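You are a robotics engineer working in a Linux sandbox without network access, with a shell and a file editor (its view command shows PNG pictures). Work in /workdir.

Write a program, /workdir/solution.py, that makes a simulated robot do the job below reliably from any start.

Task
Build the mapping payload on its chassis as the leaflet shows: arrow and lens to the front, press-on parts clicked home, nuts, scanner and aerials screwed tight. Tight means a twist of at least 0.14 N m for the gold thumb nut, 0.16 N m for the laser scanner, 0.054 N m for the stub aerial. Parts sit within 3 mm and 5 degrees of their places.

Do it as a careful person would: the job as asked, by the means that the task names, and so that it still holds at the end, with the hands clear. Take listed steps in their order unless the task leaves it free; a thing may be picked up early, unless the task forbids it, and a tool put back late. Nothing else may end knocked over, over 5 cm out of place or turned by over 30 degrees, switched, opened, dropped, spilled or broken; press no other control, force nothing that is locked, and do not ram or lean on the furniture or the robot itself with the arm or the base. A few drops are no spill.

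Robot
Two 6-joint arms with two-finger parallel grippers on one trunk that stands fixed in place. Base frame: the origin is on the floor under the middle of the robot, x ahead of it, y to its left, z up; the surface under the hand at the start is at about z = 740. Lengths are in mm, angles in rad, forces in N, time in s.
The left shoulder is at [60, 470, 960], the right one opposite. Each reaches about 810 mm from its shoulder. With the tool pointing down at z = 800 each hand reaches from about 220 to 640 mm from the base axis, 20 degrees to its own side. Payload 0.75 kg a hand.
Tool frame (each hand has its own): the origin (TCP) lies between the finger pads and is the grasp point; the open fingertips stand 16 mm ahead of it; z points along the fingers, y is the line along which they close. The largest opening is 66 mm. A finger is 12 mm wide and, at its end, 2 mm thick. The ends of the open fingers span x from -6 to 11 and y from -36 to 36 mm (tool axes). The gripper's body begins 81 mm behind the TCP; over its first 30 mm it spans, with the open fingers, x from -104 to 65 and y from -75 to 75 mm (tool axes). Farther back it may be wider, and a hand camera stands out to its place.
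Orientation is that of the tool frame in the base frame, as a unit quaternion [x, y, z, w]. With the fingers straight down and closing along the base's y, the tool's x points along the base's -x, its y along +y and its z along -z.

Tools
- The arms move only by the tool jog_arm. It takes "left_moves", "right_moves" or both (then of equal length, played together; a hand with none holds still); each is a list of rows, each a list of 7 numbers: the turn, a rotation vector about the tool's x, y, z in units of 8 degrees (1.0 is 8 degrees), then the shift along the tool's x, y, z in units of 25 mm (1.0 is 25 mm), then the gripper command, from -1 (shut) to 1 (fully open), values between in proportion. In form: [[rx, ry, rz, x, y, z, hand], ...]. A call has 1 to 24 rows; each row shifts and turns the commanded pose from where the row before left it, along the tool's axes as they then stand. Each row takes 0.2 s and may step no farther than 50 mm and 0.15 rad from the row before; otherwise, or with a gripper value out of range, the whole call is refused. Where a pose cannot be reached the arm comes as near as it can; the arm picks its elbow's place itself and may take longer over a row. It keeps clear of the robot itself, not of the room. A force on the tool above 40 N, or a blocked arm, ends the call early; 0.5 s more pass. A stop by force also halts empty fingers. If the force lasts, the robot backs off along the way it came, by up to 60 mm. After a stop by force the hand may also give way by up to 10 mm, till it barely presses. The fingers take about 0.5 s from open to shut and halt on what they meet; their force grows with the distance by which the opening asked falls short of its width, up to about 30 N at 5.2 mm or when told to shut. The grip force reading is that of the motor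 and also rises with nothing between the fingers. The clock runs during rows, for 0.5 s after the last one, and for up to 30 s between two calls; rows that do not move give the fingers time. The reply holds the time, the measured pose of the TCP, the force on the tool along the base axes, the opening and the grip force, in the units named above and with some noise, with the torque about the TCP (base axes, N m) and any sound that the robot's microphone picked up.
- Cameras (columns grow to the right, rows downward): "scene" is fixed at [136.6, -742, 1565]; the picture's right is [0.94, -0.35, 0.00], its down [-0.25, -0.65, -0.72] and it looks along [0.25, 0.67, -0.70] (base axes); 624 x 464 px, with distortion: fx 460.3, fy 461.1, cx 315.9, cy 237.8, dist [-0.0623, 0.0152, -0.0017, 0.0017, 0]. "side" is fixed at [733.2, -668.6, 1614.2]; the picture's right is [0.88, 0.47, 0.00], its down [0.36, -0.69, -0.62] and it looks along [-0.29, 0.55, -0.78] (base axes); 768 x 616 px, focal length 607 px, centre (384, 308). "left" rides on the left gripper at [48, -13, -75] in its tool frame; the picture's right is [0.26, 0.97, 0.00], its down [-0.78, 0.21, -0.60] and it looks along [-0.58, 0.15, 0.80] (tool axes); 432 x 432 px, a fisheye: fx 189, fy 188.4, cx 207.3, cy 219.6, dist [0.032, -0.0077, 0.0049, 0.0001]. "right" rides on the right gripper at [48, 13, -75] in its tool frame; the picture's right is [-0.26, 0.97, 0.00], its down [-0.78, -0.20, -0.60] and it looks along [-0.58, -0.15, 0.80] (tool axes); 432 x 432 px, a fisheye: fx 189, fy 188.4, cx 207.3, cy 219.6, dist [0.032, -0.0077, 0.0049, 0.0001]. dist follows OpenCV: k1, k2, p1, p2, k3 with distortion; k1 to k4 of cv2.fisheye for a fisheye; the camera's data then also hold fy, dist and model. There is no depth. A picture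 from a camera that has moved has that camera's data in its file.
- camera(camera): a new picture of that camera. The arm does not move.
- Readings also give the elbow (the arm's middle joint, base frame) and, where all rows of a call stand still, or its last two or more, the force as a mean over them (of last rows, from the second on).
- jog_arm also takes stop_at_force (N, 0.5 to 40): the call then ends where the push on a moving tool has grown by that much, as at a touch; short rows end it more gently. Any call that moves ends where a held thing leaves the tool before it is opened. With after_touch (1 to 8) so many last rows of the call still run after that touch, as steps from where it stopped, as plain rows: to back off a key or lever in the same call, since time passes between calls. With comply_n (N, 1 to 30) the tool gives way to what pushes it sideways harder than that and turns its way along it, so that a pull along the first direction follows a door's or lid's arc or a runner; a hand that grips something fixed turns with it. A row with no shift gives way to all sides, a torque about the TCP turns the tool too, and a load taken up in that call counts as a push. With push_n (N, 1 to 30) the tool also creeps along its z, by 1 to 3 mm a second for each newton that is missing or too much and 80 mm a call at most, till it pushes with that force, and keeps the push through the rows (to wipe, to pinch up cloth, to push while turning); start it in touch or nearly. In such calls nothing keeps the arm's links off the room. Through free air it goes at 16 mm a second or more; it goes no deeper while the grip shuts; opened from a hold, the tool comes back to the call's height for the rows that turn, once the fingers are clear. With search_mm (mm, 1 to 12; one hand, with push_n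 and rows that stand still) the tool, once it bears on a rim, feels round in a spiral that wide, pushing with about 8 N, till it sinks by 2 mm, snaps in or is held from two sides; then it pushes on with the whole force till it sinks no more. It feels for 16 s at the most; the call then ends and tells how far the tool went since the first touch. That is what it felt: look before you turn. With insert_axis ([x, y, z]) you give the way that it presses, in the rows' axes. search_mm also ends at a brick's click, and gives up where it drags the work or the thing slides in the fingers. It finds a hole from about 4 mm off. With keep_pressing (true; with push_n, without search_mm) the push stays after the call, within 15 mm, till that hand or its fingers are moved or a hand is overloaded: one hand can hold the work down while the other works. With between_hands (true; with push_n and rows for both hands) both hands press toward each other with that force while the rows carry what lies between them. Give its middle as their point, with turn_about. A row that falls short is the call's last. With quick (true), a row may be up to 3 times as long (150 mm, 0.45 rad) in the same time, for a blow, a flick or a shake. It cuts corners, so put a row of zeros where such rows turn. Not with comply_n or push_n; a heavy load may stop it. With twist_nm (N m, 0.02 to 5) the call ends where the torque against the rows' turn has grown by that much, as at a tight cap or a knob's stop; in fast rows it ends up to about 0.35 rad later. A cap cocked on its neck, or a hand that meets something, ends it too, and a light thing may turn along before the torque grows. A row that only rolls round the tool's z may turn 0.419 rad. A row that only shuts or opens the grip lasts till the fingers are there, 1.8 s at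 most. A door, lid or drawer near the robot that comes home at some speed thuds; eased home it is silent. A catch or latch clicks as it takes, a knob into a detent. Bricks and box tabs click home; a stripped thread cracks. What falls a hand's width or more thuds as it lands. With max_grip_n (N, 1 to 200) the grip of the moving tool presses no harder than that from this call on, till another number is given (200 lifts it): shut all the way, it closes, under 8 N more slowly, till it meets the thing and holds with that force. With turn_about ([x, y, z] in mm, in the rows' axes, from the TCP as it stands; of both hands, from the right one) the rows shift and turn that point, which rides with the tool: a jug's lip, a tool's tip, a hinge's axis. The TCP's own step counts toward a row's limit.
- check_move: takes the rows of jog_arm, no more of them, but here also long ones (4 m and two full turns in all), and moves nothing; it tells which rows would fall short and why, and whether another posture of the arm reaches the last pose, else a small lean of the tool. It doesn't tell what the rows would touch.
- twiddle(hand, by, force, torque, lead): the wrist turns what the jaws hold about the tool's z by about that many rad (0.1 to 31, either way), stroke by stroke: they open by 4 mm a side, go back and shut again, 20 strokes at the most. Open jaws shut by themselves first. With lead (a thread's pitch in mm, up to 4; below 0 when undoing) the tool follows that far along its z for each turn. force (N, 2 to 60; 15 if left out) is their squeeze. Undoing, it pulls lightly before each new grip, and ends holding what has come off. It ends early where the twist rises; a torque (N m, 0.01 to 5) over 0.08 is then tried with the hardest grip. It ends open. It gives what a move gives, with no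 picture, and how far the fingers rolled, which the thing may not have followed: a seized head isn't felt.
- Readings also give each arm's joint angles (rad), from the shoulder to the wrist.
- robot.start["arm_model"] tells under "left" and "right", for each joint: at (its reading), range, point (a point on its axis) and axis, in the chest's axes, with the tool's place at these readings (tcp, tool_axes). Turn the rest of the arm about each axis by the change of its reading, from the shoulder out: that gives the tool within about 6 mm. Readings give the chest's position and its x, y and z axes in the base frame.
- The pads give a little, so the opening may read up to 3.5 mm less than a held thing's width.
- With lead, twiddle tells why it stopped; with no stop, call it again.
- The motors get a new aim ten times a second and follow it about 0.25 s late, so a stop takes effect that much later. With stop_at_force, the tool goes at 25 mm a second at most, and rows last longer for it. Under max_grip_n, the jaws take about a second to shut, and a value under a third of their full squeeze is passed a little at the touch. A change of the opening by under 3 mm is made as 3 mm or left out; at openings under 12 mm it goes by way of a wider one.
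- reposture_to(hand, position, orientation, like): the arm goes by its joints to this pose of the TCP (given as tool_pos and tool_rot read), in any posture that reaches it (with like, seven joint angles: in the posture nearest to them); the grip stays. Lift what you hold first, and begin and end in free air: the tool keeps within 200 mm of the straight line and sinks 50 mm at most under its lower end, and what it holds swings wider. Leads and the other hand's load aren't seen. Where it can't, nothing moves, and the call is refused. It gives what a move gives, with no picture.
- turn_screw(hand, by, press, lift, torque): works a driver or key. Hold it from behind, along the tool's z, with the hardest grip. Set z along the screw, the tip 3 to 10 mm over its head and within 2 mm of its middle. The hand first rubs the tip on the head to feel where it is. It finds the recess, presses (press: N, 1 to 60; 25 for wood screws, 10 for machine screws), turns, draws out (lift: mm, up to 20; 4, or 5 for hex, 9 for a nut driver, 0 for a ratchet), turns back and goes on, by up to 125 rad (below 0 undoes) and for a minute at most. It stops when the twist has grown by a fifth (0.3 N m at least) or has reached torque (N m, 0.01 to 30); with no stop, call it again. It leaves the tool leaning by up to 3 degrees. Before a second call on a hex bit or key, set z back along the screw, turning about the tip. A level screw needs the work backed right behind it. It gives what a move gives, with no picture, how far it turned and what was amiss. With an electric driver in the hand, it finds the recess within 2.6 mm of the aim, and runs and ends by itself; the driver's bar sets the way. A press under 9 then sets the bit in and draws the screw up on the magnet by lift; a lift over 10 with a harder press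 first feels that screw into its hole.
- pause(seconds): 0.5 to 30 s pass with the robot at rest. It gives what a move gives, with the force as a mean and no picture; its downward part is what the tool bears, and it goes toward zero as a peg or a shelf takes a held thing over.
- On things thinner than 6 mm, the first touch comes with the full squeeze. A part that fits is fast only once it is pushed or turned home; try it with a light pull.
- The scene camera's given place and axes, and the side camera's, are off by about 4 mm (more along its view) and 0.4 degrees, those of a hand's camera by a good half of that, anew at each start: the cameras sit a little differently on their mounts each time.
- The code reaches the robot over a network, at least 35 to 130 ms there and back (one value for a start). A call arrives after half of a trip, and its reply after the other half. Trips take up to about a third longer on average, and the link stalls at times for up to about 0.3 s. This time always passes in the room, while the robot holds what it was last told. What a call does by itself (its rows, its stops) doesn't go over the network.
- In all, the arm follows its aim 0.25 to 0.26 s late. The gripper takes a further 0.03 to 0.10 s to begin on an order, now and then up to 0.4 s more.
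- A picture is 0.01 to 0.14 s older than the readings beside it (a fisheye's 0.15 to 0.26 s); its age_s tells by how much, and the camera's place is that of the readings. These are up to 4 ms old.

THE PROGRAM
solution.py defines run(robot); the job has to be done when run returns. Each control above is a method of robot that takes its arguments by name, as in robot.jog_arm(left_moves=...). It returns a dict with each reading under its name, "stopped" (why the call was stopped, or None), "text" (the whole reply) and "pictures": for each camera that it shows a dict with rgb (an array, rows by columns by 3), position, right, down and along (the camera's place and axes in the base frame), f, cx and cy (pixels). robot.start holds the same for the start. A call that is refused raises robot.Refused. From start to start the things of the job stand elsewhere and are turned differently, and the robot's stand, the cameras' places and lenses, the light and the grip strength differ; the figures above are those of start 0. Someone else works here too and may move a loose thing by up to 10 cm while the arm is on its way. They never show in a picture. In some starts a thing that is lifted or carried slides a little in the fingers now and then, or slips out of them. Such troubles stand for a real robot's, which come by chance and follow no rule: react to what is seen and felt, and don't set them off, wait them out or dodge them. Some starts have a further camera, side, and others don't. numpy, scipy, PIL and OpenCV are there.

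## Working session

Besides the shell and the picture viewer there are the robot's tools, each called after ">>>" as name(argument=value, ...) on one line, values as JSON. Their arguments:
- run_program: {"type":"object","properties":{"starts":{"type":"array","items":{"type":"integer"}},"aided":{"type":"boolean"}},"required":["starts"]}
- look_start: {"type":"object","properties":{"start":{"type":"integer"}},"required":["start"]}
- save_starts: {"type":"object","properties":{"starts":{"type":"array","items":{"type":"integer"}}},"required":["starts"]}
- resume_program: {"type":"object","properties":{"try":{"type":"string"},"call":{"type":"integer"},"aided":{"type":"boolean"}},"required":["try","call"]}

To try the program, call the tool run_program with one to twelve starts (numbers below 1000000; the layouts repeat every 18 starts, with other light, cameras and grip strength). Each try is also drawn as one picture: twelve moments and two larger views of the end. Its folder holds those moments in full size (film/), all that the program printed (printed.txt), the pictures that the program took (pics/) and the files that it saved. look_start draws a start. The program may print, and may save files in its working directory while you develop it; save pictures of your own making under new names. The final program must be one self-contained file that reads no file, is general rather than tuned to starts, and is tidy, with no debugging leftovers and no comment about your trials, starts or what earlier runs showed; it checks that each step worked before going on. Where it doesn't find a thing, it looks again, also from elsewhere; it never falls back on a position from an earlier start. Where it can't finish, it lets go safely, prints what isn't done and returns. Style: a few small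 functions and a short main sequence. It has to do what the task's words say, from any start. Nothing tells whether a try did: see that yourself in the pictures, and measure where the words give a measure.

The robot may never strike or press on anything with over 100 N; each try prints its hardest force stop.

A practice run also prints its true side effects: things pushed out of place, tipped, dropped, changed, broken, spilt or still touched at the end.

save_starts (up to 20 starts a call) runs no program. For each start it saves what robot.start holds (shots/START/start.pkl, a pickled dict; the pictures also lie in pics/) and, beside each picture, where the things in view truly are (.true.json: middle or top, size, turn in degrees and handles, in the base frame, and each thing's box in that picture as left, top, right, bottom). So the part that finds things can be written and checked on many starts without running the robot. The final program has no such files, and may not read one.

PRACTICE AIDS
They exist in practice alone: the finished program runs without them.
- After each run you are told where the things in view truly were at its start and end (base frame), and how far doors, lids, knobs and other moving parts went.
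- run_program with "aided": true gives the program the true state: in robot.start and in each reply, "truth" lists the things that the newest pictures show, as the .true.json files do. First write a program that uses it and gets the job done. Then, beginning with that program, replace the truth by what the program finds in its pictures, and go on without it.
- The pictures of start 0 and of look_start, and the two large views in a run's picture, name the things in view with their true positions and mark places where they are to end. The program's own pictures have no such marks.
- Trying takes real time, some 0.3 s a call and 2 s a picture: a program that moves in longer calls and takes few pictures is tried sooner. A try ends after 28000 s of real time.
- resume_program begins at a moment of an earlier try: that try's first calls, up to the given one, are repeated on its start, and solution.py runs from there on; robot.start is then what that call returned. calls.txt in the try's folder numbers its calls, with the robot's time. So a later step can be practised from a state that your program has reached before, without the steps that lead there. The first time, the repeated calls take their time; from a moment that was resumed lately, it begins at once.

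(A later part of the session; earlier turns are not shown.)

>>> run_program(starts=[412,413,414,415,416,417,418,419,420,421,422,423], aided=false)

```text
start 412: the program ran to its end; ended at 3098 s after 1976 calls; force stops 0; side effects: none; picture: runs/052_start412/film.png
truly, at the start (base frame, mm): sensor deck middle [731.0, 248.0, 777.0], turned -10.0 degrees; red heat sink middle [412.0, 366.0, 749.0], turned 50.0 degrees; orange motion sensor middle [522.0, 331.0, 750.0], turned 124.0 degrees; blue bridge middle [683.0, -146.0, 767.0], turned -48.0 degrees; blue damper middle [439.0, 225.0, 748.0], turned 5.0 degrees; blue damper middle [463.0, 71.0, 748.0], turned -76.0 degrees; blue damper middle [588.0, 131.0, 748.0], turned -137.0 degrees; blue damper middle [615.0, 410.0, 748.0], turned 115.0 degrees; computer board middle [383.0, 80.0, 748.0], turned 167.0 degrees; small fan middle [522.0, 421.0, 746.0], turned -117.0 degrees; white camera middle [725.0, -330.0, 751.0], turned -89.0 degrees; gold thumb nut middle [533.0, -318.0, 746.0], turned -80.0 degrees; gold thumb nut middle [534.0, -395.0, 746.0], turned -112.0 degrees; laser scanner middle [402.0, -397.0, 766.0], turned 28.0 degrees; red data drive middle [642.0, -264.0, 746.0], turned -130.0 degrees; stub aerial middle [572.0, -351.0, 787.0], turned -90.0 degrees
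truly, at the end (base frame, mm): sensor deck middle [555.0, -50.0, 814.0], turned -90.0 degrees; red heat sink middle [555.0, -50.0, 805.0], turned 90.0 degrees; orange motion sensor middle [555.0, 29.0, 796.0], turned -90.0 degrees; blue bridge middle [555.0, -50.0, 813.0], turned -90.0 degrees; blue damper middle [574.0, -146.0, 777.0], turned -32.0 degrees; blue damper middle [536.0, 46.0, 777.0], turned -179.0 degrees; blue damper middle [574.0, 46.0, 777.0], turned 107.0 degrees; blue damper middle [536.0, -146.0, 777.0], turned -110.0 degrees; computer board middle [555.0, -50.0, 795.0], turned -90.0 degrees; small fan middle [555.0, -50.0, 816.0], turned -90.0 degrees; white camera middle [547.0, -128.0, 801.0], turned -89.0 degrees; gold thumb nut middle [555.0, 6.0, 839.0], turned -19.0 degrees; gold thumb nut middle [555.0, -106.0, 839.0], turned -51.0 degrees; laser scanner middle [555.0, -50.0, 858.0], turned -2.0 degrees; red data drive middle [501.0, -50.0, 788.0], turned 90.0 degrees; stub aerial middle [613.0, 12.0, 810.0], turned -177.0 degrees
Setback: the heat sink is not where it was.
The payload is built.

start 413: the program ran to its end; ended at 3074 s after 2042 calls; force stops 0; side effects: none; picture: runs/052_start413/film.png
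truly, at the start (base frame, mm): sensor deck middle [659.0, 197.0, 783.0], turned 93.0 degrees; red heat sink middle [455.0, 186.0, 749.0], turned 11.0 degrees; orange motion sensor middle [552.0, 118.0, 750.0], turned 12.0 degrees; blue bridge middle [632.0, -198.0, 767.0], turned -175.0 degrees; blue damper middle [550.0, 316.0, 748.0], turned -168.0 degrees; blue damper middle [349.0, 130.0, 748.0], turned -61.0 degrees; blue damper middle [387.0, 256.0, 748.0], turned 95.0 degrees; blue damper middle [424.0, 47.0, 748.0], turned 16.0 degrees; computer board middle [550.0, 189.0, 748.0], turned -61.0 degrees; small fan middle [519.0, 368.0, 746.0], turned 110.0 degrees; white camera middle [432.0, -508.0, 751.0], turned -140.0 degrees; gold thumb nut middle [395.0, -285.0, 746.0], turned -109.0 degrees; gold thumb nut middle [503.0, -292.0, 746.0], turned 99.0 degrees; laser scanner middle [413.0, -378.0, 766.0], turned -93.0 degrees; red data drive middle [669.0, -417.0, 746.0], turned -164.0 degrees; stub aerial middle [572.0, -351.0, 787.0], turned -90.0 degrees
truly, at the end (base frame, mm): sensor deck middle [555.0, -50.0, 814.0], turned -90.0 degrees; red heat sink middle [555.0, -50.0, 805.0], turned 90.0 degrees; orange motion sensor middle [555.0, 29.0, 796.0], turned -90.0 degrees; blue bridge middle [555.0, -50.0, 813.0], turned -90.0 degrees; blue damper middle [536.0, -146.0, 777.0], turned 175.0 degrees; blue damper middle [536.0, 46.0, 777.0], turned -130.0 degrees; blue damper middle [574.0, -146.0, 777.0], turned 120.0 degrees; blue damper middle [574.0, 46.0, 777.0], turned 118.0 degrees; computer board middle [555.0, -50.0, 795.0], turned -90.0 degrees; small fan middle [555.0, -50.0, 816.0], turned -90.0 degrees; white camera middle [547.0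, -128.0, 801.0], turned -90.0 degrees; gold thumb nut middle [555.0, 6.0, 839.0], turned -36.0 degrees; gold thumb nut middle [555.0, -106.0, 839.0], turned -169.0 degrees; laser scanner middle [555.0, -50.0, 858.0], turned -109.0 degrees; red data drive middle [501.0, -50.0, 788.0], turned 91.0 degrees; stub aerial middle [613.0, 12.0, 810.0], turned -161.0 degrees
Setback: the damper is not where it was.
The payload is built.

start 414: the program ran to its end; ended at 3449 s after 2210 calls; force stops 2, the hardest at 40 N; side effects: none; picture: runs/052_start414/film.png
truly, at the start (base frame, mm): sensor deck middle [596.0, 382.0, 779.0], turned 176.0 degrees; red heat sink middle [701.0, 282.0, 749.0], turned 84.0 degrees; orange motion sensor middle [409.0, 74.0, 750.0], turned 35.0 degrees; blue bridge middle [611.0, -342.0, 767.0], turned 112.0 degrees; blue damper middle [461.0, 256.0, 748.0], turned 61.0 degrees; blue damper middle [345.0, 76.0, 748.0], turned -128.0 degrees; blue damper middle [366.0, -8.0, 748.0], turned 154.0 degrees; blue damper middle [425.0, -153.0, 748.0], turned 68.0 degrees; computer board middle [295.0, 274.0, 748.0], turned -167.0 degrees; small fan middle [565.0, 511.0, 746.0], turned 76.0 degrees; white camera middle [646.0, -216.0, 751.0], turned -41.0 degrees; gold thumb nut middle [474.0, -240.0, 746.0], turned -82.0 degrees; gold thumb nut middle [393.0, -316.0, 746.0], turned -82.0 degrees; laser scanner middle [492.0, -461.0, 766.0], turned -62.0 degrees; red data drive middle [265.0, -179.0, 746.0], turned 53.0 degrees; stub aerial middle [522.0, -301.0, 787.0], turned -90.0 degrees
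truly, at the end (base frame, mm): sensor deck middle [505.0, 0.0, 814.0], turned -90.0 degrees; red heat sink middle [505.0, -1.0, 805.0], turned 90.0 degrees; orange motion sensor middle [505.0, 79.0, 796.0], turned -90.0 degrees; blue bridge middle [505.0, 0.0, 813.0], turned -90.0 degrees; blue damper middle [524.0, 96.0, 777.0], turned 87.0 degrees; blue damper middle [486.0, 96.0, 777.0], turned 106.0 degrees; blue damper middle [486.0, -96.0, 777.0], turned -79.0 degrees; computer board middle [505.0, 0.0, 795.0], turned -90.0 degrees; small fan middle [505.0, -1.0, 816.0], turned -90.0 degrees; white camera middle [403.0, -267.0, 755.0], turned -91.0 degrees; gold thumb nut middle [505.0, -56.0, 839.0], turned 11.0 degrees; gold thumb nut middle [505.0, 56.0, 839.0], turned 155.0 degrees; laser scanner middle [505.0, 0.0, 858.0], turned -35.0 degrees; red data drive middle [451.0, 0.0, 788.0], turned 90.0 degrees; stub aerial middle [636.0, 162.0, 747.0], turned -152.0 degrees; marker ball middle [449.0, 112.0, 811.0], turned -180.0 degrees
Setback: the aerial has left its thread.
Setback: there is no way to grip the aerial.
Setback: the aerial is not where it was.
Setback: the aerial is not where it was.
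Setback: the aerial slipped out of the fingers.
Setback: there is no way to grip the aerial.
Setback: the aerial is not where it was.
Setback: the fingers missed the aerial.
Setback: the fingers missed the aerial.
Setback: the left arm was held up.
Setback: the aerial is not where it was.
Setback: the fingers missed the aerial.
Setback: the fingers missed the aerial.
Setback: the left arm was held up.
Setback: the aerial is not where it was.
Setback: the aerial slipped out of the fingers.
Setback: the fingers do not get round the aerial.
Setback: the fingers do not get round the aerial.
Setback: the left arm was held up.
Setback: the aerial is not where it was.
Setback: the left arm was held up.
Setback: there is no way to grip the aerial.
Setback: the aerial did not stay as it was put.
Setback: there is no way to grip the aerial.
Setback: the left arm was held up.
Setback: there is no way to grip the aerial.
Not built in: aerial.

start 415: the program ran to its end; ended at 2751 s after 1814 calls; force stops 1, the hardest at 40 N; side effects: none; picture: runs/052_start415/film.png
truly, at the start (base frame, mm): sensor deck middle [564.0, 70.0, 779.0], turned -6.0 degrees; red heat sink middle [469.0, 446.0, 749.0], turned 113.0 degrees; orange motion sensor middle [430.0, 233.0, 750.0], turned 6.0 degrees; blue bridge middle [377.0, -148.0, 767.0], turned 67.0 degrees; blue damper middle [384.0, -50.0, 748.0], turned -142.0 degrees; blue damper middle [436.0, 357.0, 748.0], turned -174.0 degrees; blue damper middle [349.0, 279.0, 748.0], turned -82.0 degrees; blue damper middle [364.0, 103.0, 748.0], turned 94.0 degrees; computer board middle [685.0, 318.0, 748.0], turned 123.0 degrees; small fan middle [524.0, 155.0, 746.0], turned -169.0 degrees; white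 camera middle [673.0, -276.0, 751.0], turned 106.0 degrees; gold thumb nut middle [557.0, -258.0, 746.0], turned -92.0 degrees; gold thumb nut middle [338.0, -292.0, 746.0], turned -78.0 degrees; laser scanner middle [489.0, -527.0, 766.0], turned -106.0 degrees; red data drive middle [350.0, -382.0, 746.0], turned 132.0 degrees; stub aerial middle [522.0, -351.0, 787.0], turned -90.0 degrees
truly, at the end (base frame, mm): sensor deck middle [505.0, -50.0, 814.0], turned -90.0 degrees; red heat sink middle [505.0, -51.0, 805.0], turned 90.0 degrees; orange motion sensor middle [506.0, 28.0, 796.0], turned -90.0 degrees; blue bridge middle [505.0, -50.0, 813.0], turned -90.0 degrees; blue damper middle [486.0, 46.0, 777.0], turned 148.0 degrees; blue damper middle [486.0, -146.0, 777.0], turned -18.0 degrees; blue damper middle [524.0, -146.0, 777.0], turned 60.0 degrees; blue damper middle [524.0, 46.0, 777.0], turned 79.0 degrees; computer board middle [505.0, -50.0, 795.0], turned 90.0 degrees; small fan middle [505.0, -51.0, 816.0], turned 180.0 degrees; white camera middle [497.0, -128.0, 801.0], turned -90.0 degrees; gold thumb nut middle [505.0, -106.0, 839.0], turned 34.0 degrees; gold thumb nut middle [505.0, 6.0, 839.0], turned 1.0 degrees; laser scanner middle [505.0, -50.0, 858.0], turned -97.0 degrees; red data drive middle [451.0, -50.0, 788.0], turned 90.0 degrees; stub aerial middle [563.0, 12.0, 810.0], turned 168.0 degrees
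Setback: the damper is not where it was.
The payload is built.

start 416: the program ran to its end; ended at 2798 s after 1799 calls; force stops 0; side effects: none; picture: runs/052_start416/film.png
truly, at the start (base frame, mm): sensor deck middle [559.0, 369.0, 779.0], turned 92.0 degrees; red heat sink middle [270.0, 201.0, 749.0], turned -88.0 degrees; orange motion sensor middle [477.0, 432.0, 750.0], turned 46.0 degrees; blue bridge middle [515.0, -225.0, 767.0], turned -17.0 degrees; blue damper middle [604.0, 188.0, 748.0], turned -56.0 degrees; blue damper middle [315.0, 40.0, 748.0], turned -49.0 degrees; blue damper middle [226.0, 288.0, 748.0], turned -71.0 degrees; blue damper middle [575.0, -96.0, 748.0], turned 69.0 degrees; computer board middle [448.0, 141.0, 748.0], turned -138.0 degrees; small fan middle [473.0, 236.0, 746.0], turned -163.0 degrees; white camera middle [384.0, -285.0, 751.0], turned -112.0 degrees; gold thumb nut middle [317.0, -286.0, 746.0], turned -103.0 degrees; gold thumb nut middle [331.0, -359.0, 746.0], turned 157.0 degrees; laser scanner middle [529.0, -457.0, 766.0], turned -96.0 degrees; red data drive middle [240.0, -28.0, 746.0], turned 117.0 degrees; stub aerial middle [472.0, -351.0, 787.0], turned -90.0 degrees
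truly, at the end (base frame, mm): sensor deck middle [455.0, -50.0, 814.0], turned -90.0 degrees; red heat sink middle [455.0, -50.0, 805.0], turned 90.0 degrees; orange motion sensor middle [455.0, 29.0, 796.0], turned -90.0 degrees; blue bridge middle [455.0, -50.0, 813.0], turned 90.0 degrees; blue damper middle [474.0, -146.0, 777.0], turned -17.0 degrees; blue damper middle [474.0, 46.0, 777.0], turned 114.0 degrees; blue damper middle [436.0, -146.0, 777.0], turned 151.0 degrees; blue damper middle [436.0, 46.0, 777.0], turned 121.0 degrees; computer board middle [455.0, -50.0, 795.0], turned -90.0 degrees; small fan middle [455.0, -50.0, 816.0], turned -180.0 degrees; white camera middle [447.0, -128.0, 801.0], turned -90.0 degrees; gold thumb nut middle [455.0, -106.0, 839.0], turned 7.0 degrees; gold thumb nut middle [455.0, 6.0, 839.0], turned -82.0 degrees; laser scanner middle [455.0, -50.0, 858.0], turned -6.0 degrees; red data drive middle [401.0, -50.0, 788.0], turned 90.0 degrees; stub aerial middle [513.0, 12.0, 810.0], turned -111.0 degrees
Setback: the damper is not where it was.
Setback: the marker does not click.
Setback: the fingers do not get round the aerial.
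The payload is built.

start 417: the program ran to its end; ended at 3092 s after 2006 calls; force stops 0; side effects: none; picture: runs/052_start417/film.png
truly, at the start (base frame, mm): sensor deck middle [699.0, 217.0, 780.0], turned -103.0 degrees; red heat sink middle [425.0, 143.0, 749.0], turned 92.0 degrees; orange motion sensor middle [593.0, 242.0, 750.0], turned -127.0 degrees; blue bridge middle [638.0, -205.0, 767.0], turned 111.0 degrees; blue damper middle [388.0, 247.0, 748.0], turned 62.0 degrees; blue damper middle [373.0, 75.0, 748.0], turned -79.0 degrees; blue damper middle [349.0, 8.0, 748.0], turned 141.0 degrees; blue damper middle [449.0, -40.0, 748.0], turned 56.0 degrees; computer board middle [494.0, 253.0, 748.0], turned -99.0 degrees; small fan middle [440.0, 472.0, 746.0], turned 31.0 degrees; white camera middle [411.0, -291.0, 751.0], turned 78.0 degrees; gold thumb nut middle [483.0, -237.0, 746.0], turned -118.0 degrees; gold thumb nut middle [461.0, -389.0, 746.0], turned -91.0 degrees; laser scanner middle [558.0, -437.0, 766.0], turned -92.0 degrees; red data drive middle [394.0, -182.0, 746.0], turned 173.0 degrees; stub aerial middle [572.0, -301.0, 787.0], turned -90.0 degrees
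truly, at the end (base frame, mm): sensor deck middle [555.0, 0.0, 814.0], turned -90.0 degrees; red heat sink middle [555.0, 1.0, 805.0], turned 90.0 degrees; orange motion sensor middle [555.0, 79.0, 796.0], turned -90.0 degrees; blue bridge middle [555.0, 0.0, 813.0], turned 90.0 degrees; blue damper middle [536.0, -96.0, 777.0], turned -173.0 degrees; blue damper middle [536.0, 96.0, 777.0], turned 165.0 degrees; blue damper middle [574.0, -96.0, 777.0], turned -115.0 degrees; blue damper middle [574.0, 96.0, 777.0], turned 138.0 degrees; computer board middle [555.0, 0.0, 795.0], turned -90.0 degrees; small fan middle [555.0, 1.0, 816.0], turned -90.0 degrees; white camera middle [547.0, -78.0, 801.0], turned -90.0 degrees; gold thumb nut middle [555.0, -56.0, 839.0], turned -167.0 degrees; gold thumb nut middle [555.0, 56.0, 839.0], turned -5.0 degrees; laser scanner middle [555.0, 0.0, 858.0], turned -81.0 degrees; red data drive middle [501.0, 0.0, 788.0], turned 91.0 degrees; stub aerial middle [613.0, 62.0, 810.0], turned -162.0 degrees
Setback: the left arm was held up.
The payload is built.

start 418: the program ran to its end; ended at 2692 s after 1802 calls; force stops 1, the hardest at 40 N; side effects: none; picture: runs/052_start418/film.png
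truly, at the start (base frame, mm): sensor deck middle [600.0, 414.0, 780.0], turned 104.0 degrees; red heat sink middle [299.0, 47.0, 749.0], turned -67.0 degrees; orange motion sensor middle [433.0, 177.0, 750.0], turned 42.0 degrees; blue bridge middle [605.0, -198.0, 767.0], turned 15.0 degrees; blue damper middle [248.0, 115.0, 748.0], turned 93.0 degrees; blue damper middle [383.0, 193.0, 748.0], turned -128.0 degrees; blue damper middle [474.0, 163.0, 748.0], turned -79.0 degrees; blue damper middle [353.0, -22.0, 748.0], turned 70.0 degrees; computer board middle [421.0, 278.0, 748.0], turned 91.0 degrees; small fan middle [432.0, 361.0, 746.0], turned 145.0 degrees; white camera middle [292.0, -371.0, 751.0], turned 159.0 degrees; gold thumb nut middle [573.0, -291.0, 746.0], turned -115.0 degrees; gold thumb nut middle [437.0, -343.0, 746.0], turned -126.0 degrees; laser scanner middle [556.0, -424.0, 766.0], turned -93.0 degrees; red data drive middle [474.0, -166.0, 746.0], turned 43.0 degrees; stub aerial middle [522.0, -301.0, 787.0], turned -90.0 degrees
truly, at the end (base frame, mm): sensor deck middle [505.0, 0.0, 814.0], turned -90.0 degrees; red heat sink middle [505.0, 0.0, 805.0], turned -91.0 degrees; orange motion sensor middle [505.0, 79.0, 796.0], turned -90.0 degrees; blue bridge middle [505.0, 0.0, 813.0], turned 90.0 degrees; blue damper middle [486.0, -96.0, 777.0], turned -105.0 degrees; blue damper middle [486.0, 96.0, 777.0], turned 111.0 degrees; blue damper middle [524.0, 96.0, 777.0], turned 61.0 degrees; blue damper middle [524.0, -96.0, 777.0], turned -120.0 degrees; computer board middle [505.0, 0.0, 795.0], turned 89.0 degrees; small fan middle [505.0, 0.0, 816.0], turned -1.0 degrees; white camera middle [497.0, -78.0, 801.0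], turned -89.0 degrees; gold thumb nut middle [505.0, 56.0, 839.0], turned -177.0 degrees; gold thumb nut middle [505.0, -56.0, 839.0], turned -18.0 degrees; laser scanner middle [505.0, 0.0, 858.0], turned -60.0 degrees; red data drive middle [451.0, 0.0, 788.0], turned 90.0 degrees; stub aerial middle [563.0, 62.0, 810.0], turned -159.0 degrees
Setback: the damper lies askew in the fingers.
The payload is built.

start 419: the program ran to its end; ended at 2393 s after 1588 calls; force stops 0; side effects: none; picture: runs/052_start419/film.png
truly, at the start (base frame, mm): sensor deck middle [631.0, 209.0, 774.0], turned -177.0 degrees; red heat sink middle [307.0, 165.0, 749.0], turned -165.0 degrees; orange motion sensor middle [383.0, 324.0, 750.0], turned -22.0 degrees; blue bridge middle [580.0, -388.0, 767.0], turned 177.0 degrees; blue damper middle [563.0, 376.0, 748.0], turned -157.0 degrees; blue damper middle [479.0, 286.0, 748.0], turned 4.0 degrees; blue damper middle [353.0, 283.0, 748.0], turned 11.0 degrees; blue damper middle [286.0, -111.0, 748.0], turned -52.0 degrees; computer board middle [304.0, 4.0, 748.0], turned -106.0 degrees; small fan middle [591.0, 463.0, 746.0], turned 144.0 degrees; white camera middle [547.0, -208.0, 751.0], turned 30.0 degrees; gold thumb nut middle [431.0, -270.0, 746.0], turned -97.0 degrees; gold thumb nut middle [337.0, -372.0, 746.0], turned -96.0 degrees; laser scanner middle [496.0, -502.0, 766.0], turned -126.0 degrees; red data drive middle [373.0, -248.0, 746.0], turned 0.0 degrees; stub aerial middle [472.0, -351.0, 787.0], turned -90.0 degrees
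truly, at the end (base frame, mm): sensor deck middle [455.0, -50.0, 814.0], turned -90.0 degrees; red heat sink middle [455.0, -51.0, 805.0], turned -90.0 degrees; orange motion sensor middle [455.0, 28.0, 796.0], turned -90.0 degrees; blue bridge middle [455.0, -50.0, 813.0], turned -90.0 degrees; blue damper middle [436.0, -146.0, 777.0], turned 133.0 degrees; blue damper middle [474.0, 46.0, 777.0], turned 57.0 degrees; blue damper middle [474.0, -146.0, 777.0], turned -73.0 degrees; blue damper middle [436.0, 46.0, 777.0], turned 145.0 degrees; computer board middle [455.0, -50.0, 795.0], turned -90.0 degrees; small fan middle [455.0, -51.0, 816.0], turned 0.0 degrees; white camera middle [447.0, -128.0, 801.0], turned -91.0 degrees; gold thumb nut middle [455.0, 6.0, 839.0], turned 174.0 degrees; gold thumb nut middle [455.0, -106.0, 839.0], turned -2.0 degrees; laser scanner middle [455.0, -50.0, 858.0], turned 70.0 degrees; red data drive middle [401.0, -50.0, 788.0], turned 90.0 degrees; stub aerial middle [513.0, 12.0, 810.0], turned -138.0 degrees
Setback: the damper is not where it was.
The payload is built.

start 420: the program ran to its end; ended at 2768 s after 1735 calls; force stops 1, the hardest at 40 N; side effects: none; picture: runs/052_start420/film.png
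truly, at the start (base frame, mm): sensor deck middle [616.0, 322.0, 771.0], turned 89.0 degrees; red heat sink middle [342.0, 262.0, 749.0], turned 42.0 degrees; orange motion sensor middle [434.0, 271.0, 750.0], turned 25.0 degrees; blue bridge middle [615.0, -339.0, 767.0], turned 81.0 degrees; blue damper middle [307.0, 113.0, 748.0], turned 92.0 degrees; blue damper middle [428.0, 405.0, 748.0], turned 98.0 degrees; blue damper middle [565.0, 83.0, 748.0], turned 10.0 degrees; blue damper middle [609.0, 41.0, 748.0], turned -172.0 degrees; computer board middle [308.0, -38.0, 748.0], turned 18.0 degrees; small fan middle [228.0, 120.0, 746.0], turned -96.0 degrees; white camera middle [513.0, -322.0, 751.0], turned -97.0 degrees; gold thumb nut middle [421.0, -224.0, 746.0], turned 168.0 degrees; gold thumb nut middle [324.0, -261.0, 746.0], turned -121.0 degrees; laser scanner middle [317.0, -329.0, 766.0], turned -58.0 degrees; red data drive middle [238.0, -431.0, 746.0], turned -52.0 degrees; stub aerial middle [472.0, -301.0, 787.0], turned -90.0 degrees
truly, at the end (base frame, mm): sensor deck middle [455.0, 0.0, 814.0], turned -90.0 degrees; red heat sink middle [455.0, -1.0, 805.0], turned 90.0 degrees; orange motion sensor middle [455.0, 78.0, 796.0], turned -90.0 degrees; blue bridge middle [455.0, 0.0, 813.0], turned 90.0 degrees; blue damper middle [436.0, 96.0, 777.0], turned 60.0 degrees; blue damper middle [436.0, -96.0, 777.0], turned 158.0 degrees; blue damper middle [474.0, 96.0, 777.0], turned 120.0 degrees; blue damper middle [474.0, -96.0, 777.0], turned -64.0 degrees; computer board middle [455.0, 0.0, 795.0], turned -90.0 degrees; small fan middle [455.0, -1.0, 816.0], turned 0.0 degrees; white camera middle [447.0, -78.0, 801.0], turned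 -90.0 degrees; gold thumb nut middle [455.0, -56.0, 839.0], turned -24.0 degrees; gold thumb nut middle [455.0, 56.0, 839.0], turned -6.0 degrees; laser scanner middle [455.0, 0.0, 858.0], turned -90.0 degrees; red data drive middle [401.0, 0.0, 788.0], turned 90.0 degrees; stub aerial middle [472.0, -301.0, 787.0], turned -90.0 degrees
Setback: the marker lies askew in the fingers.
Setback: there is no way to grip the marker.
Setback: there is no way to grip the marker.
Setback: there is no way to grip the marker.
Setback: there is no way to grip the marker.
Setback: there is no way to grip the marker.
Setback: there is no way to grip the marker.
Setback: there is no way to grip the marker.
Setback: there is no way to grip the marker.
Setback: there is no way to grip the marker.
Setback: there is no way to grip the marker.
Setback: there is no way to grip the marker.
Setback: there is no way to grip the marker.
Setback: there is no way to grip the marker.
Setback: there is no way to grip the marker.
Setback: there is no way to grip the marker.
Setback: there is no way to grip the marker.
Setback: there is no way to grip the marker.
Setback: there is no way to grip the marker.
Setback: there is no way to grip the marker.
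Setback: there is no way to grip the marker.
Setback: there is no way to grip the marker.
Setback: there is no way to grip the marker.
Setback: there is no way to grip the marker.
Setback: there is no way to grip the marker.
Setback: there is no way to grip the marker.
Not built in: marker, aerial, aerial.

start 421: the program ran to its end; ended at 2571 s after 1677 calls; force stops 0; side effects: none; picture: runs/052_start421/film.png
truly, at the start (base frame, mm): sensor deck middle [599.0, 397.0, 779.0], turned 92.0 degrees; red heat sink middle [595.0, 152.0, 749.0], turned 77.0 degrees; orange motion sensor middle [415.0, 222.0, 750.0], turned -8.0 degrees; blue bridge middle [583.0, -105.0, 767.0], turned -150.0 degrees; blue damper middle [305.0, 509.0, 748.0], turned -104.0 degrees; blue damper middle [397.0, 508.0, 748.0], turned -32.0 degrees; blue damper middle [511.0, 536.0, 748.0], turned -68.0 degrees; blue damper middle [574.0, 222.0, 748.0], turned -179.0 degrees; computer board middle [334.0, 294.0, 748.0], turned -140.0 degrees; small fan middle [472.0, 262.0, 746.0], turned -124.0 degrees; white camera middle [685.0, -231.0, 751.0], turned -100.0 degrees; gold thumb nut middle [443.0, -147.0, 746.0], turned -96.0 degrees; gold thumb nut middle [353.0, -288.0, 746.0], turned -122.0 degrees; laser scanner middle [446.0, -405.0, 766.0], turned -61.0 degrees; red data drive middle [315.0, -18.0, 746.0], turned 169.0 degrees; stub aerial middle [472.0, -251.0, 787.0], turned -90.0 degrees
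truly, at the end (base frame, mm): sensor deck middle [455.0, 51.0, 814.0], turned -90.0 degrees; red heat sink middle [455.0, 51.0, 805.0], turned 90.0 degrees; orange motion sensor middle [455.0, 130.0, 796.0], turned -90.0 degrees; blue bridge middle [455.0, 51.0, 813.0], turned -90.0 degrees; blue damper middle [474.0, -46.0, 777.0], turned -80.0 degrees; blue damper middle [436.0, 146.0, 777.0], turned 55.0 degrees; blue damper middle [436.0, -46.0, 777.0], turned 85.0 degrees; blue damper middle [474.0, 146.0, 777.0], turned 105.0 degrees; computer board middle [455.0, 51.0, 795.0], turned -90.0 degrees; small fan middle [455.0, 51.0, 816.0], turned 90.0 degrees; white camera middle [447.0, -27.0, 801.0], turned -90.0 degrees; gold thumb nut middle [455.0, 107.0, 839.0], turned 70.0 degrees; gold thumb nut middle [455.0, -5.0, 839.0], turned -16.0 degrees; laser scanner middle [455.0, 51.0, 858.0], turned 58.0 degrees; red data drive middle [401.0, 50.0, 788.0], turned 90.0 degrees; stub aerial middle [513.0, 112.0, 810.0], turned 104.0 degrees
Setback: the nut slipped out of the fingers.
The payload is built.

start 422: the program ran to its end; ended at 2534 s after 1640 calls; force stops 0; side effects: none; picture: runs/052_start422/film.png
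truly, at the start (base frame, mm): sensor deck middle [528.0, 402.0, 783.0], turned 92.0 degrees; red heat sink middle [424.0, 345.0, 749.0], turned 40.0 degrees; orange motion sensor middle [342.0, 450.0, 750.0], turned -161.0 degrees; blue bridge middle [714.0, -199.0, 767.0], turned 96.0 degrees; blue damper middle [421.0, 257.0, 748.0], turned -148.0 degrees; blue damper middle [316.0, 79.0, 748.0], turned 31.0 degrees; blue damper middle [345.0, -62.0, 748.0], turned 153.0 degrees; blue damper middle [337.0, 28.0, 748.0], turned -119.0 degrees; computer board middle [573.0, 122.0, 748.0], turned -62.0 degrees; small fan middle [629.0, 325.0, 746.0], turned 52.0 degrees; white camera middle [585.0, -204.0, 751.0], turned -148.0 degrees; gold thumb nut middle [437.0, -113.0, 746.0], turned -77.0 degrees; gold thumb nut middle [534.0, -326.0, 746.0], turned 24.0 degrees; laser scanner middle [330.0, -317.0, 766.0], turned -115.0 degrees; red data drive middle [411.0, -196.0, 746.0], turned -174.0 degrees; stub aerial middle [472.0, -251.0, 787.0], turned -90.0 degrees
truly, at the end (base frame, mm): sensor deck middle [455.0, 50.0, 814.0], turned -90.0 degrees; red heat sink middle [455.0, 49.0, 805.0], turned 90.0 degrees; orange motion sensor middle [455.0, 128.0, 796.0], turned -90.0 degrees; blue bridge middle [455.0, 50.0, 813.0], turned -90.0 degrees; blue damper middle [474.0, 146.0, 777.0], turned 129.0 degrees; blue damper middle [436.0, 146.0, 777.0], turned 107.0 degrees; blue damper middle [474.0, -46.0, 777.0], turned -86.0 degrees; blue damper middle [436.0, -46.0, 777.0], turned 153.0 degrees; computer board middle [455.0, 50.0, 795.0], turned -90.0 degrees; small fan middle [455.0, 49.0, 816.0], turned 0.0 degrees; white camera middle [447.0, -28.0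, 801.0], turned -90.0 degrees; gold thumb nut middle [455.0, -6.0, 839.0], turned -119.0 degrees; gold thumb nut middle [455.0, 106.0, 839.0], turned 12.0 degrees; laser scanner middle [455.0, 50.0, 858.0], turned 66.0 degrees; red data drive middle [401.0, 50.0, 788.0], turned 90.0 degrees; stub aerial middle [513.0, 112.0, 810.0], turned 87.0 degrees
The payload is built.

start 423: the program ran to its end; ended at 3013 s after 1907 calls; force stops 0; side effects: none; picture: runs/052_start423/film.png
truly, at the start (base frame, mm): sensor deck middle [600.0, 335.0, 783.0], turned -90.0 degrees; red heat sink middle [429.0, 576.0, 749.0], turned -131.0 degrees; orange motion sensor middle [301.0, 84.0, 750.0], turned -80.0 degrees; blue bridge middle [319.0, -365.0, 767.0], turned 96.0 degrees; blue damper middle [720.0, 309.0, 748.0], turned 157.0 degrees; blue damper middle [688.0, 249.0, 748.0], turned -25.0 degrees; blue damper middle [364.0, 393.0, 748.0], turned 20.0 degrees; blue damper middle [646.0, 136.0, 748.0], turned -92.0 degrees; computer board middle [497.0, 260.0, 748.0], turned 143.0 degrees; small fan middle [450.0, 341.0, 746.0], turned -70.0 degrees; white camera middle [386.0, -58.0, 751.0], turned 80.0 degrees; gold thumb nut middle [496.0, -176.0, 746.0], turned -72.0 degrees; gold thumb nut middle [358.0, -157.0, 746.0], turned 63.0 degrees; laser scanner middle [456.0, -357.0, 766.0], turned -62.0 degrees; red data drive middle [687.0, -179.0, 746.0], turned -94.0 degrees; stub aerial middle [522.0, -251.0, 787.0], turned -90.0 degrees
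truly, at the end (base frame, mm): sensor deck middle [505.0, 50.0, 814.0], turned -90.0 degrees; red heat sink middle [505.0, 50.0, 805.0], turned -90.0 degrees; orange motion sensor middle [505.0, 128.0, 796.0], turned -90.0 degrees; blue bridge middle [505.0, 50.0, 813.0], turned 90.0 degrees; blue damper middle [524.0, -46.0, 777.0], turned -89.0 degrees; blue damper middle [486.0, 146.0, 777.0], turned 71.0 degrees; blue damper middle [486.0, -46.0, 777.0], turned -117.0 degrees; blue damper middle [524.0, 146.0, 777.0], turned 86.0 degrees; computer board middle [505.0, 50.0, 795.0], turned 90.0 degrees; small fan middle [505.0, 50.0, 816.0], turned 90.0 degrees; white camera middle [497.0, -28.0, 801.0], turned -90.0 degrees; gold thumb nut middle [505.0, -6.0, 839.0], turned -27.0 degrees; gold thumb nut middle [505.0, 106.0, 839.0], turned 156.0 degrees; laser scanner middle [505.0, 50.0, 858.0], turned -80.0 degrees; red data drive middle [451.0, 50.0, 788.0], turned 91.0 degrees; stub aerial middle [563.0, 112.0, 810.0], turned -24.0 degrees
Setback: the scanner slipped out of the fingers.
Setback: the marker does not click.
The payload is built.
```

```bash
cd /workdir; cat pp.py; cat src/j_screw.py; ls runs/052_start414/pics | wc -l; ls runs/052_start420/pics | wc -l
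```

```text
"""python3 pp.py run a b [step]: tiles the hand pictures numbered a..b of a try"""
import glob,sys,os
from PIL import Image,ImageDraw
r='/workdir/runs/'+sys.argv[1]; a,b=int(sys.argv[2]),int(sys.argv[3]); st=int(sys.argv[4]) if len(sys.argv)>4 else 1
ps=sorted([p for p in glob.glob(r+'/pics/*.png') if a<=int(os.path.basename(p).split('_')[0])<=b],key=lambda s:int(os.path.basename(s).split('_')[0]))[::st]
n=len(ps); C=6 if n>12 else 4 if n>6 else 3; W=1800//C if n>12 else 432
out=Image.new('RGB',(C*W,W*((n+C-1)//C)))
for i,p in enumerate(ps):
    im=Image.open(p).convert('RGB').resize((W,W),Image.LANCZOS); ImageDraw.Draw(im).text((3,3),os.path.basename(p),fill='yellow'); out.paste(im,(i%C*W,i//C*W))
out.save('/workdir/v/pp.png'); print(n)
# ----------------------------------------------------------------------------
# Screwing: strokes about the upright axis of the thread, with the tool leaning as need be
# ----------------------------------------------------------------------------

Thread = collections.namedtuple("Thread", "pitch turns beyond twist squeeze")
THREADS = {"nut": Thread(0.8, 6, 0.3, 0.14, 200), "scanner": Thread(1.27, 3, 0.12, 0.16, 14), "aerial": Thread(0.7, 3, 0.3, 0.054, 200)}


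def about(point, degrees):
    return shift(*point) @ turn("z", degrees) @ shift(*-point)


def swing(hand, tool, pivot, start, end, push=None):
    """Turns a tool pose about an upright axis from one angle to another."""
    angles = start + (end - start) * eased(int(abs(end - start) / 7.4) + (4 if abs(end - start) > 15 else 2))
    path = np.array([hand.joints_for(about(pivot, angle) @ tool) for angle in angles])
    if np.abs(np.diff([hand.joints, *path], axis=0)).max() > 1:
        raise Setback(f"the {hand.side} wrist cannot turn that far")
    hand.lead(path, 0, push)


def scope(hand, pivot, most):
    """How far, up to most degrees, the tool can be turned clockwise about an upright axis before the arm comes to a limit."""
    angles = np.arange(15, most + 1, 5)
    joints = np.array([hand.joints_for(about(pivot, -angle) @ hand.pose) for angle in angles])
    return angles[np.cumprod((leeway(joints) > -0.06) & (joints[:, 2] > LOWEST[2] + 0.06))[1:].sum()]


def twist(hand):
    """The torque against a clockwise turn about the upright, as the wrist feels it."""
    return hand.torque @ hand.pose[:3, 2] / hand.pose[2, 2]


def regrip(fitting, hold, angle, width, looking):
    """Opens the fingers, takes them back by an angle and shuts them on the part again."""
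    world, thing, hand = fitting.world, fitting.thing, fitting.hand
    hand.anchor()
    hand.grip(width + 10)
    swing(hand, thing.pose @ hold.grip.pose, thing.pose[:3, 3], -angle, 0)
    world.doubt[thing.slot, thing.slot] += spread(0, 0.3, 0, 0)
    if looking and fitting.look() < 0.2:
        raise Setback(f"the {thing.kind} has left its thread")
    if not settle(hand, thing.pose @ hold.grip.pose, 1.4, 1.6):
        raise Setback(f"the fingers do not get round the {thing.kind}")
    hand.grip(0, max_grip_n=THREADS[thing.kind].squeeze)
    if abs(hand.gap - width) > 4:
        raise Setback(f"the fingers missed the {thing.kind}")


def stroke(fitting, most, easy):
    """Turns the part by up to most degrees; near the end of the thread bit by bit, feeling for the twist to rise.

    Returns the angle, and how often the twist was enough. The twists of easy running are added to easy."""
    thing, hand, thread = fitting.thing, fitting.hand, THREADS[fitting.thing.kind]
    tool, pivot, angle, firm = hand.pose, thing.pose[:3, 3], 0.0, 0
    hand.goal, push, most = hand.joints, bent(hand, pivot, 3), scope(hand, pivot, most)
    while angle < most - 4 and not (angle and hand.stopped):
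        running = 360 * (thread.turns - thing.turns) - 20
        step = min(max(running, 13), most - angle)
        swing(hand, tool, pivot, -angle, -angle - step, push)
        angle, thing.turns = angle + step, thing.turns + step / 360
        note(fitting.world, "stroke", thing.turns, "twist", twist(hand), twist(hand) - np.median(easy), difference(about(pivot, -angle) @ tool, hand.pose) * DEG, hand.force, hand.gap)
        if running > 13:
            easy.append(twist(hand))
        elif twist(hand) - np.median(easy) > 1.15 * thread.twist:
            firm, most = firm + 1, min(most, angle + 39)
    if hand.stopped and (running > 13 or norm(hand.force) > 30):
        raise Setback(f"the {hand.side} arm was held up")
    return angle, firm


def screw(fitting, hold):
    """Turns a part that stands on its thread, stroke by stroke, till it is tight and the pads slip on it."""
    world, thing, hand, thread = fitting.world, fitting.thing, fitting.hand, THREADS[fitting.thing.kind]
    world.attach(thing, fitting.base, shift(z=fitting.offset[2]) @ fitting.seat, spread(0.3, 1.0, 0.5, 0.1))
    hand.load, width, easy, firm = None, hand.gap, [0.05], 0
    for count in itertools.count():
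        angle, felt = stroke(fitting, hold.stroke, easy)
        firm += felt
        if thing.turns > thread.turns + (thread.beyond if firm > 2 else 2.5):
            break
        thing.place = shift(z=-np.clip(fitting.offset[2], 0, thread.pitch * angle / 360)) @ thing.place
        regrip(fitting, hold, angle, width, count % 2 == 0)
    hand.anchor()
    hand.grip(width + 10, max_grip_n=200)
    let_go(world, hand, 0)
    if fitting.look() < 0.2 or fitting.offset[2] > (4.2 if firm > 2 else 1.5):
        thing.turns = thread.turns
        raise Setback(f"the {thing.kind} does not get tight")
956
826
```

View /workdir/runs/052_start414/film.png

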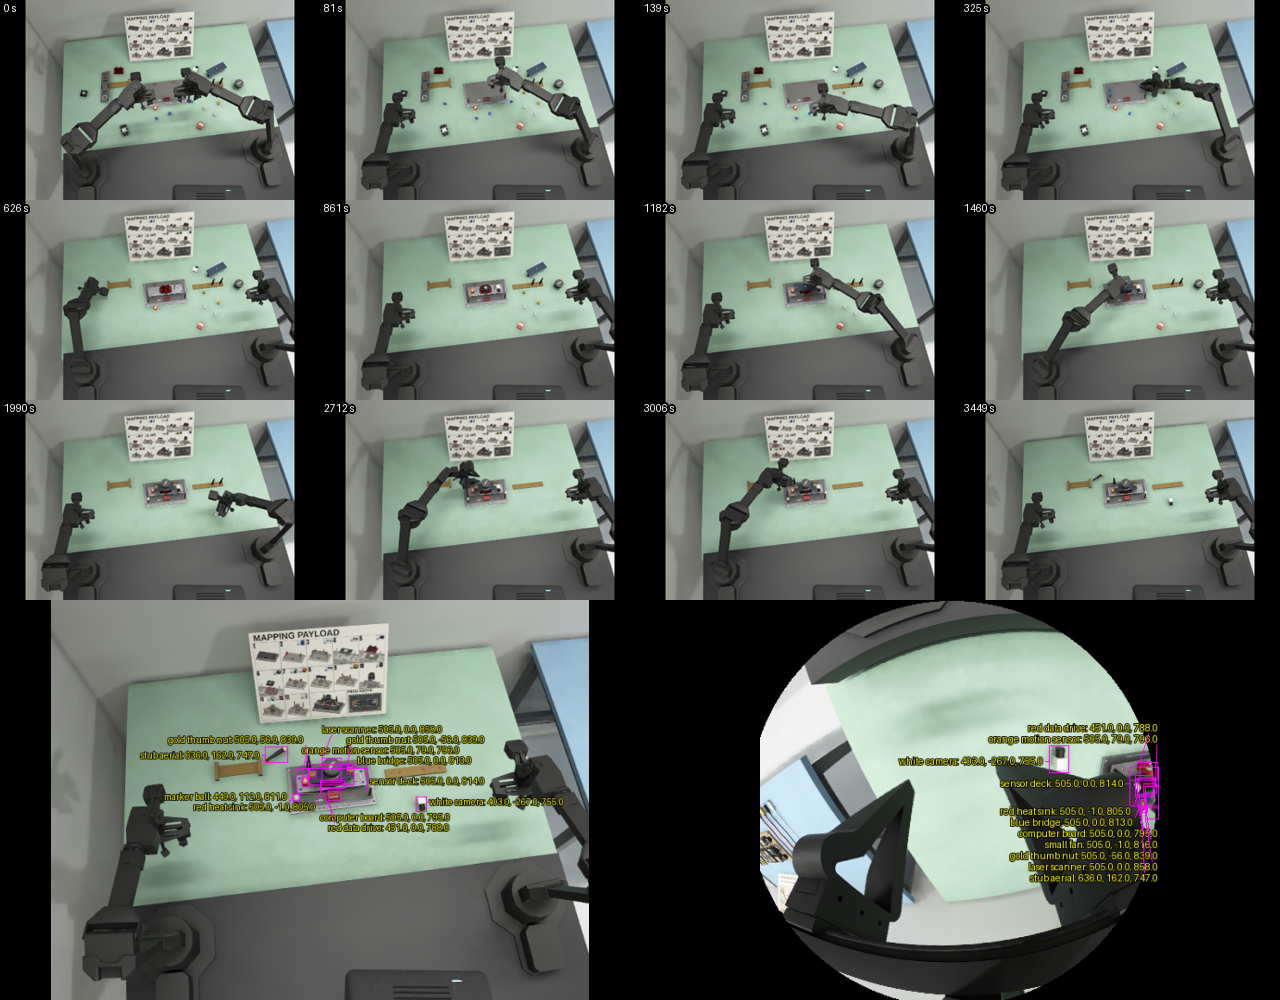

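View /workdir/runs/052_start420/film.png

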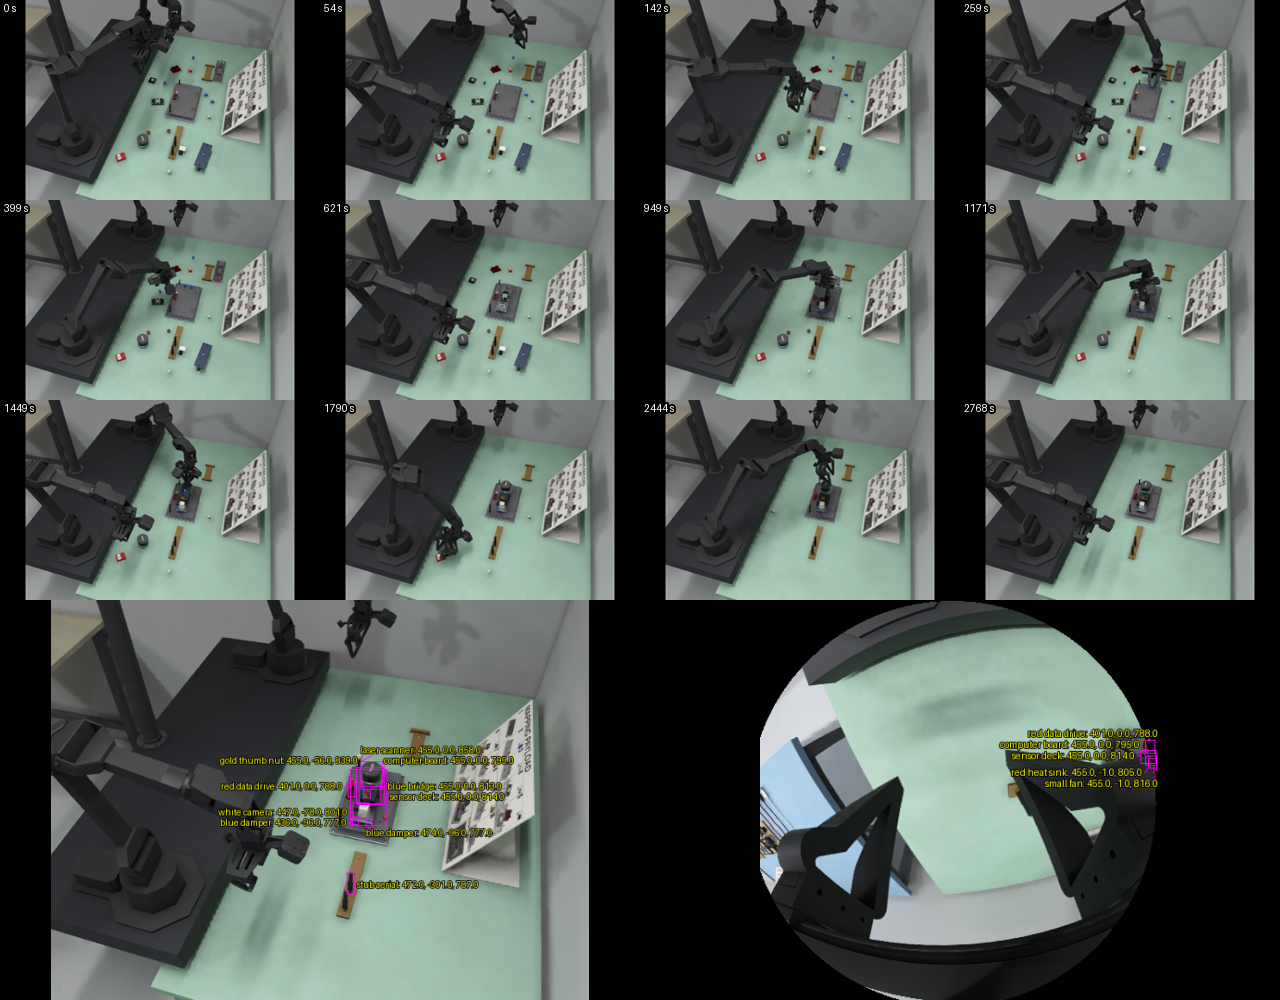

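```bash
cd /workdir && ls runs/052_start414/pics/*.png | xargs -n1 basename | sort -n | awk -F_ '$1>1450' | tr '\n' ' ' | sed 's/.png//g; s/_left/L/g; s/_right/R/g'; echo; echo; ls runs/052_start420/pics/*.png | xargs -n1 basename | sort -n | awk -F_ '$1>1300' | tr '\n' ' ' | sed 's/.png//g; s/_left/L/g; s/_right/R/g'; python3 pp.py 052_start420 1330 1640 2
```

```text
1455R 1461L 1463L 1466L 1469L 1473L 1475L 1489L 1503L 1509L 1514L 1519L 1522L 1525L 1528L 1531L 1534L 1537L 1540L 1543L 1546L 1549L 1552L 1560R 1563R 1566R 1569R 1572R 1575R 1578R 1581R 1584R 1588R 1591R 1597L 1601L 1604L 1607L 1610L 1613L 1616L 1619L 1624L 1629L 1632L 1636L 1638L 1640L 1648L 1651L 1654L 1657L 1660L 1667R 1670R 1673R 1675R 1677R 1680R 1684R 1692R 1698L 1700L 1702L 1705L 1709L 1711L 1727L 1732L 1743L 1754L 1765L 1781L 1792L 1803L 1817L 1836L 1837L 1841L 1844L 1847L 1853L 1856L 1859L 1861L 1865L 1871L 1874L 1877L 1879L 1885L 1891L 1894L 1897L 1903L 1906L 1910L 1915L 1918L 1921L 1923L 1927L 1934L 1937L 1940L 1942L 1944L 1950L 1953L 1956L 1962L 1965L 1968L 1973L 1976L 1979L 1982L 1985L 1988L 1991L 1995L 1997L 2015L 2024L 2027L 2030L 2033L 2036L 2040L 2042L 2066L 2069L 2072L 2074L 2084L 2087L 2090L 2092L 2094L 2098L 2105L 2108L 2111L 2114L 2117L 2122L 2127L 2130L 2133L 2135L 2137L 2145L 2148L 2151L 2154L 2157L 2161L 2164L 2171R 2173R 2179R 2182R 2185R 2192R 2196R 2199R 2202R 2205R 2208R 2214L 2217L 2220L 2223L 2226L 2230L 2233L 2239R 2242R 2245R 2248R 2251R 2254R 2257R 2260R 2263R 2267R 2270R 2279L 2282L 

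1302L 1305L 1309L 1315R 1318R 1321R 1324R 1327R 1330R 1333R 1336R 1339R 1343R 1346R 1349R 1352R 1355R 1358R 1361R 1367L 1370L 1373L 1376L 1380L 1383L 1386L 1392R 1395R 1398R 1401R 1404R 1407R 1410R 1413R 1416R 1420R 1423R 1426R 1429R 1432R 1435R 1438R 1442R 1445R 1450R 1453R 1456R 1459R 1462R 1465R 1468R 1472R 1475R 1479R 1481R 1483R 1486R 1491R 1493R 1506R 1513R 1514R 1519R 1522R 1526R 1530R 1533R 1536R 1539R 1542R 1545R 1549R 1552R 1556R 1559R 1563R 1566R 1569R 1572R 1575R 1578R 1581R 1587L 1590L 1593L 1596L 1599L 1602L 1605L 1612R 1615R 1618R 1621R 1624R 1627R 1630R 1633R 1636R 1640R 1643R 1646R 1649R 1652R 1655R 1658R 1662R 1665R 1669R 1672R 1675R 1678R 1681R 1684R 1687R 1691R 1695R 1699R 1702R 1706R 1709R 1712R 1715R 1718R 1721R 1724R 1728R 1731R 1735R 1738R 1742R 1745R 1749R 1752R 1756R 1759R 1762R 1765R 1768R 1771R 1774R 1779R 1782R 1786R 1789R 1793R 1796R 1800R 1803R 46
```

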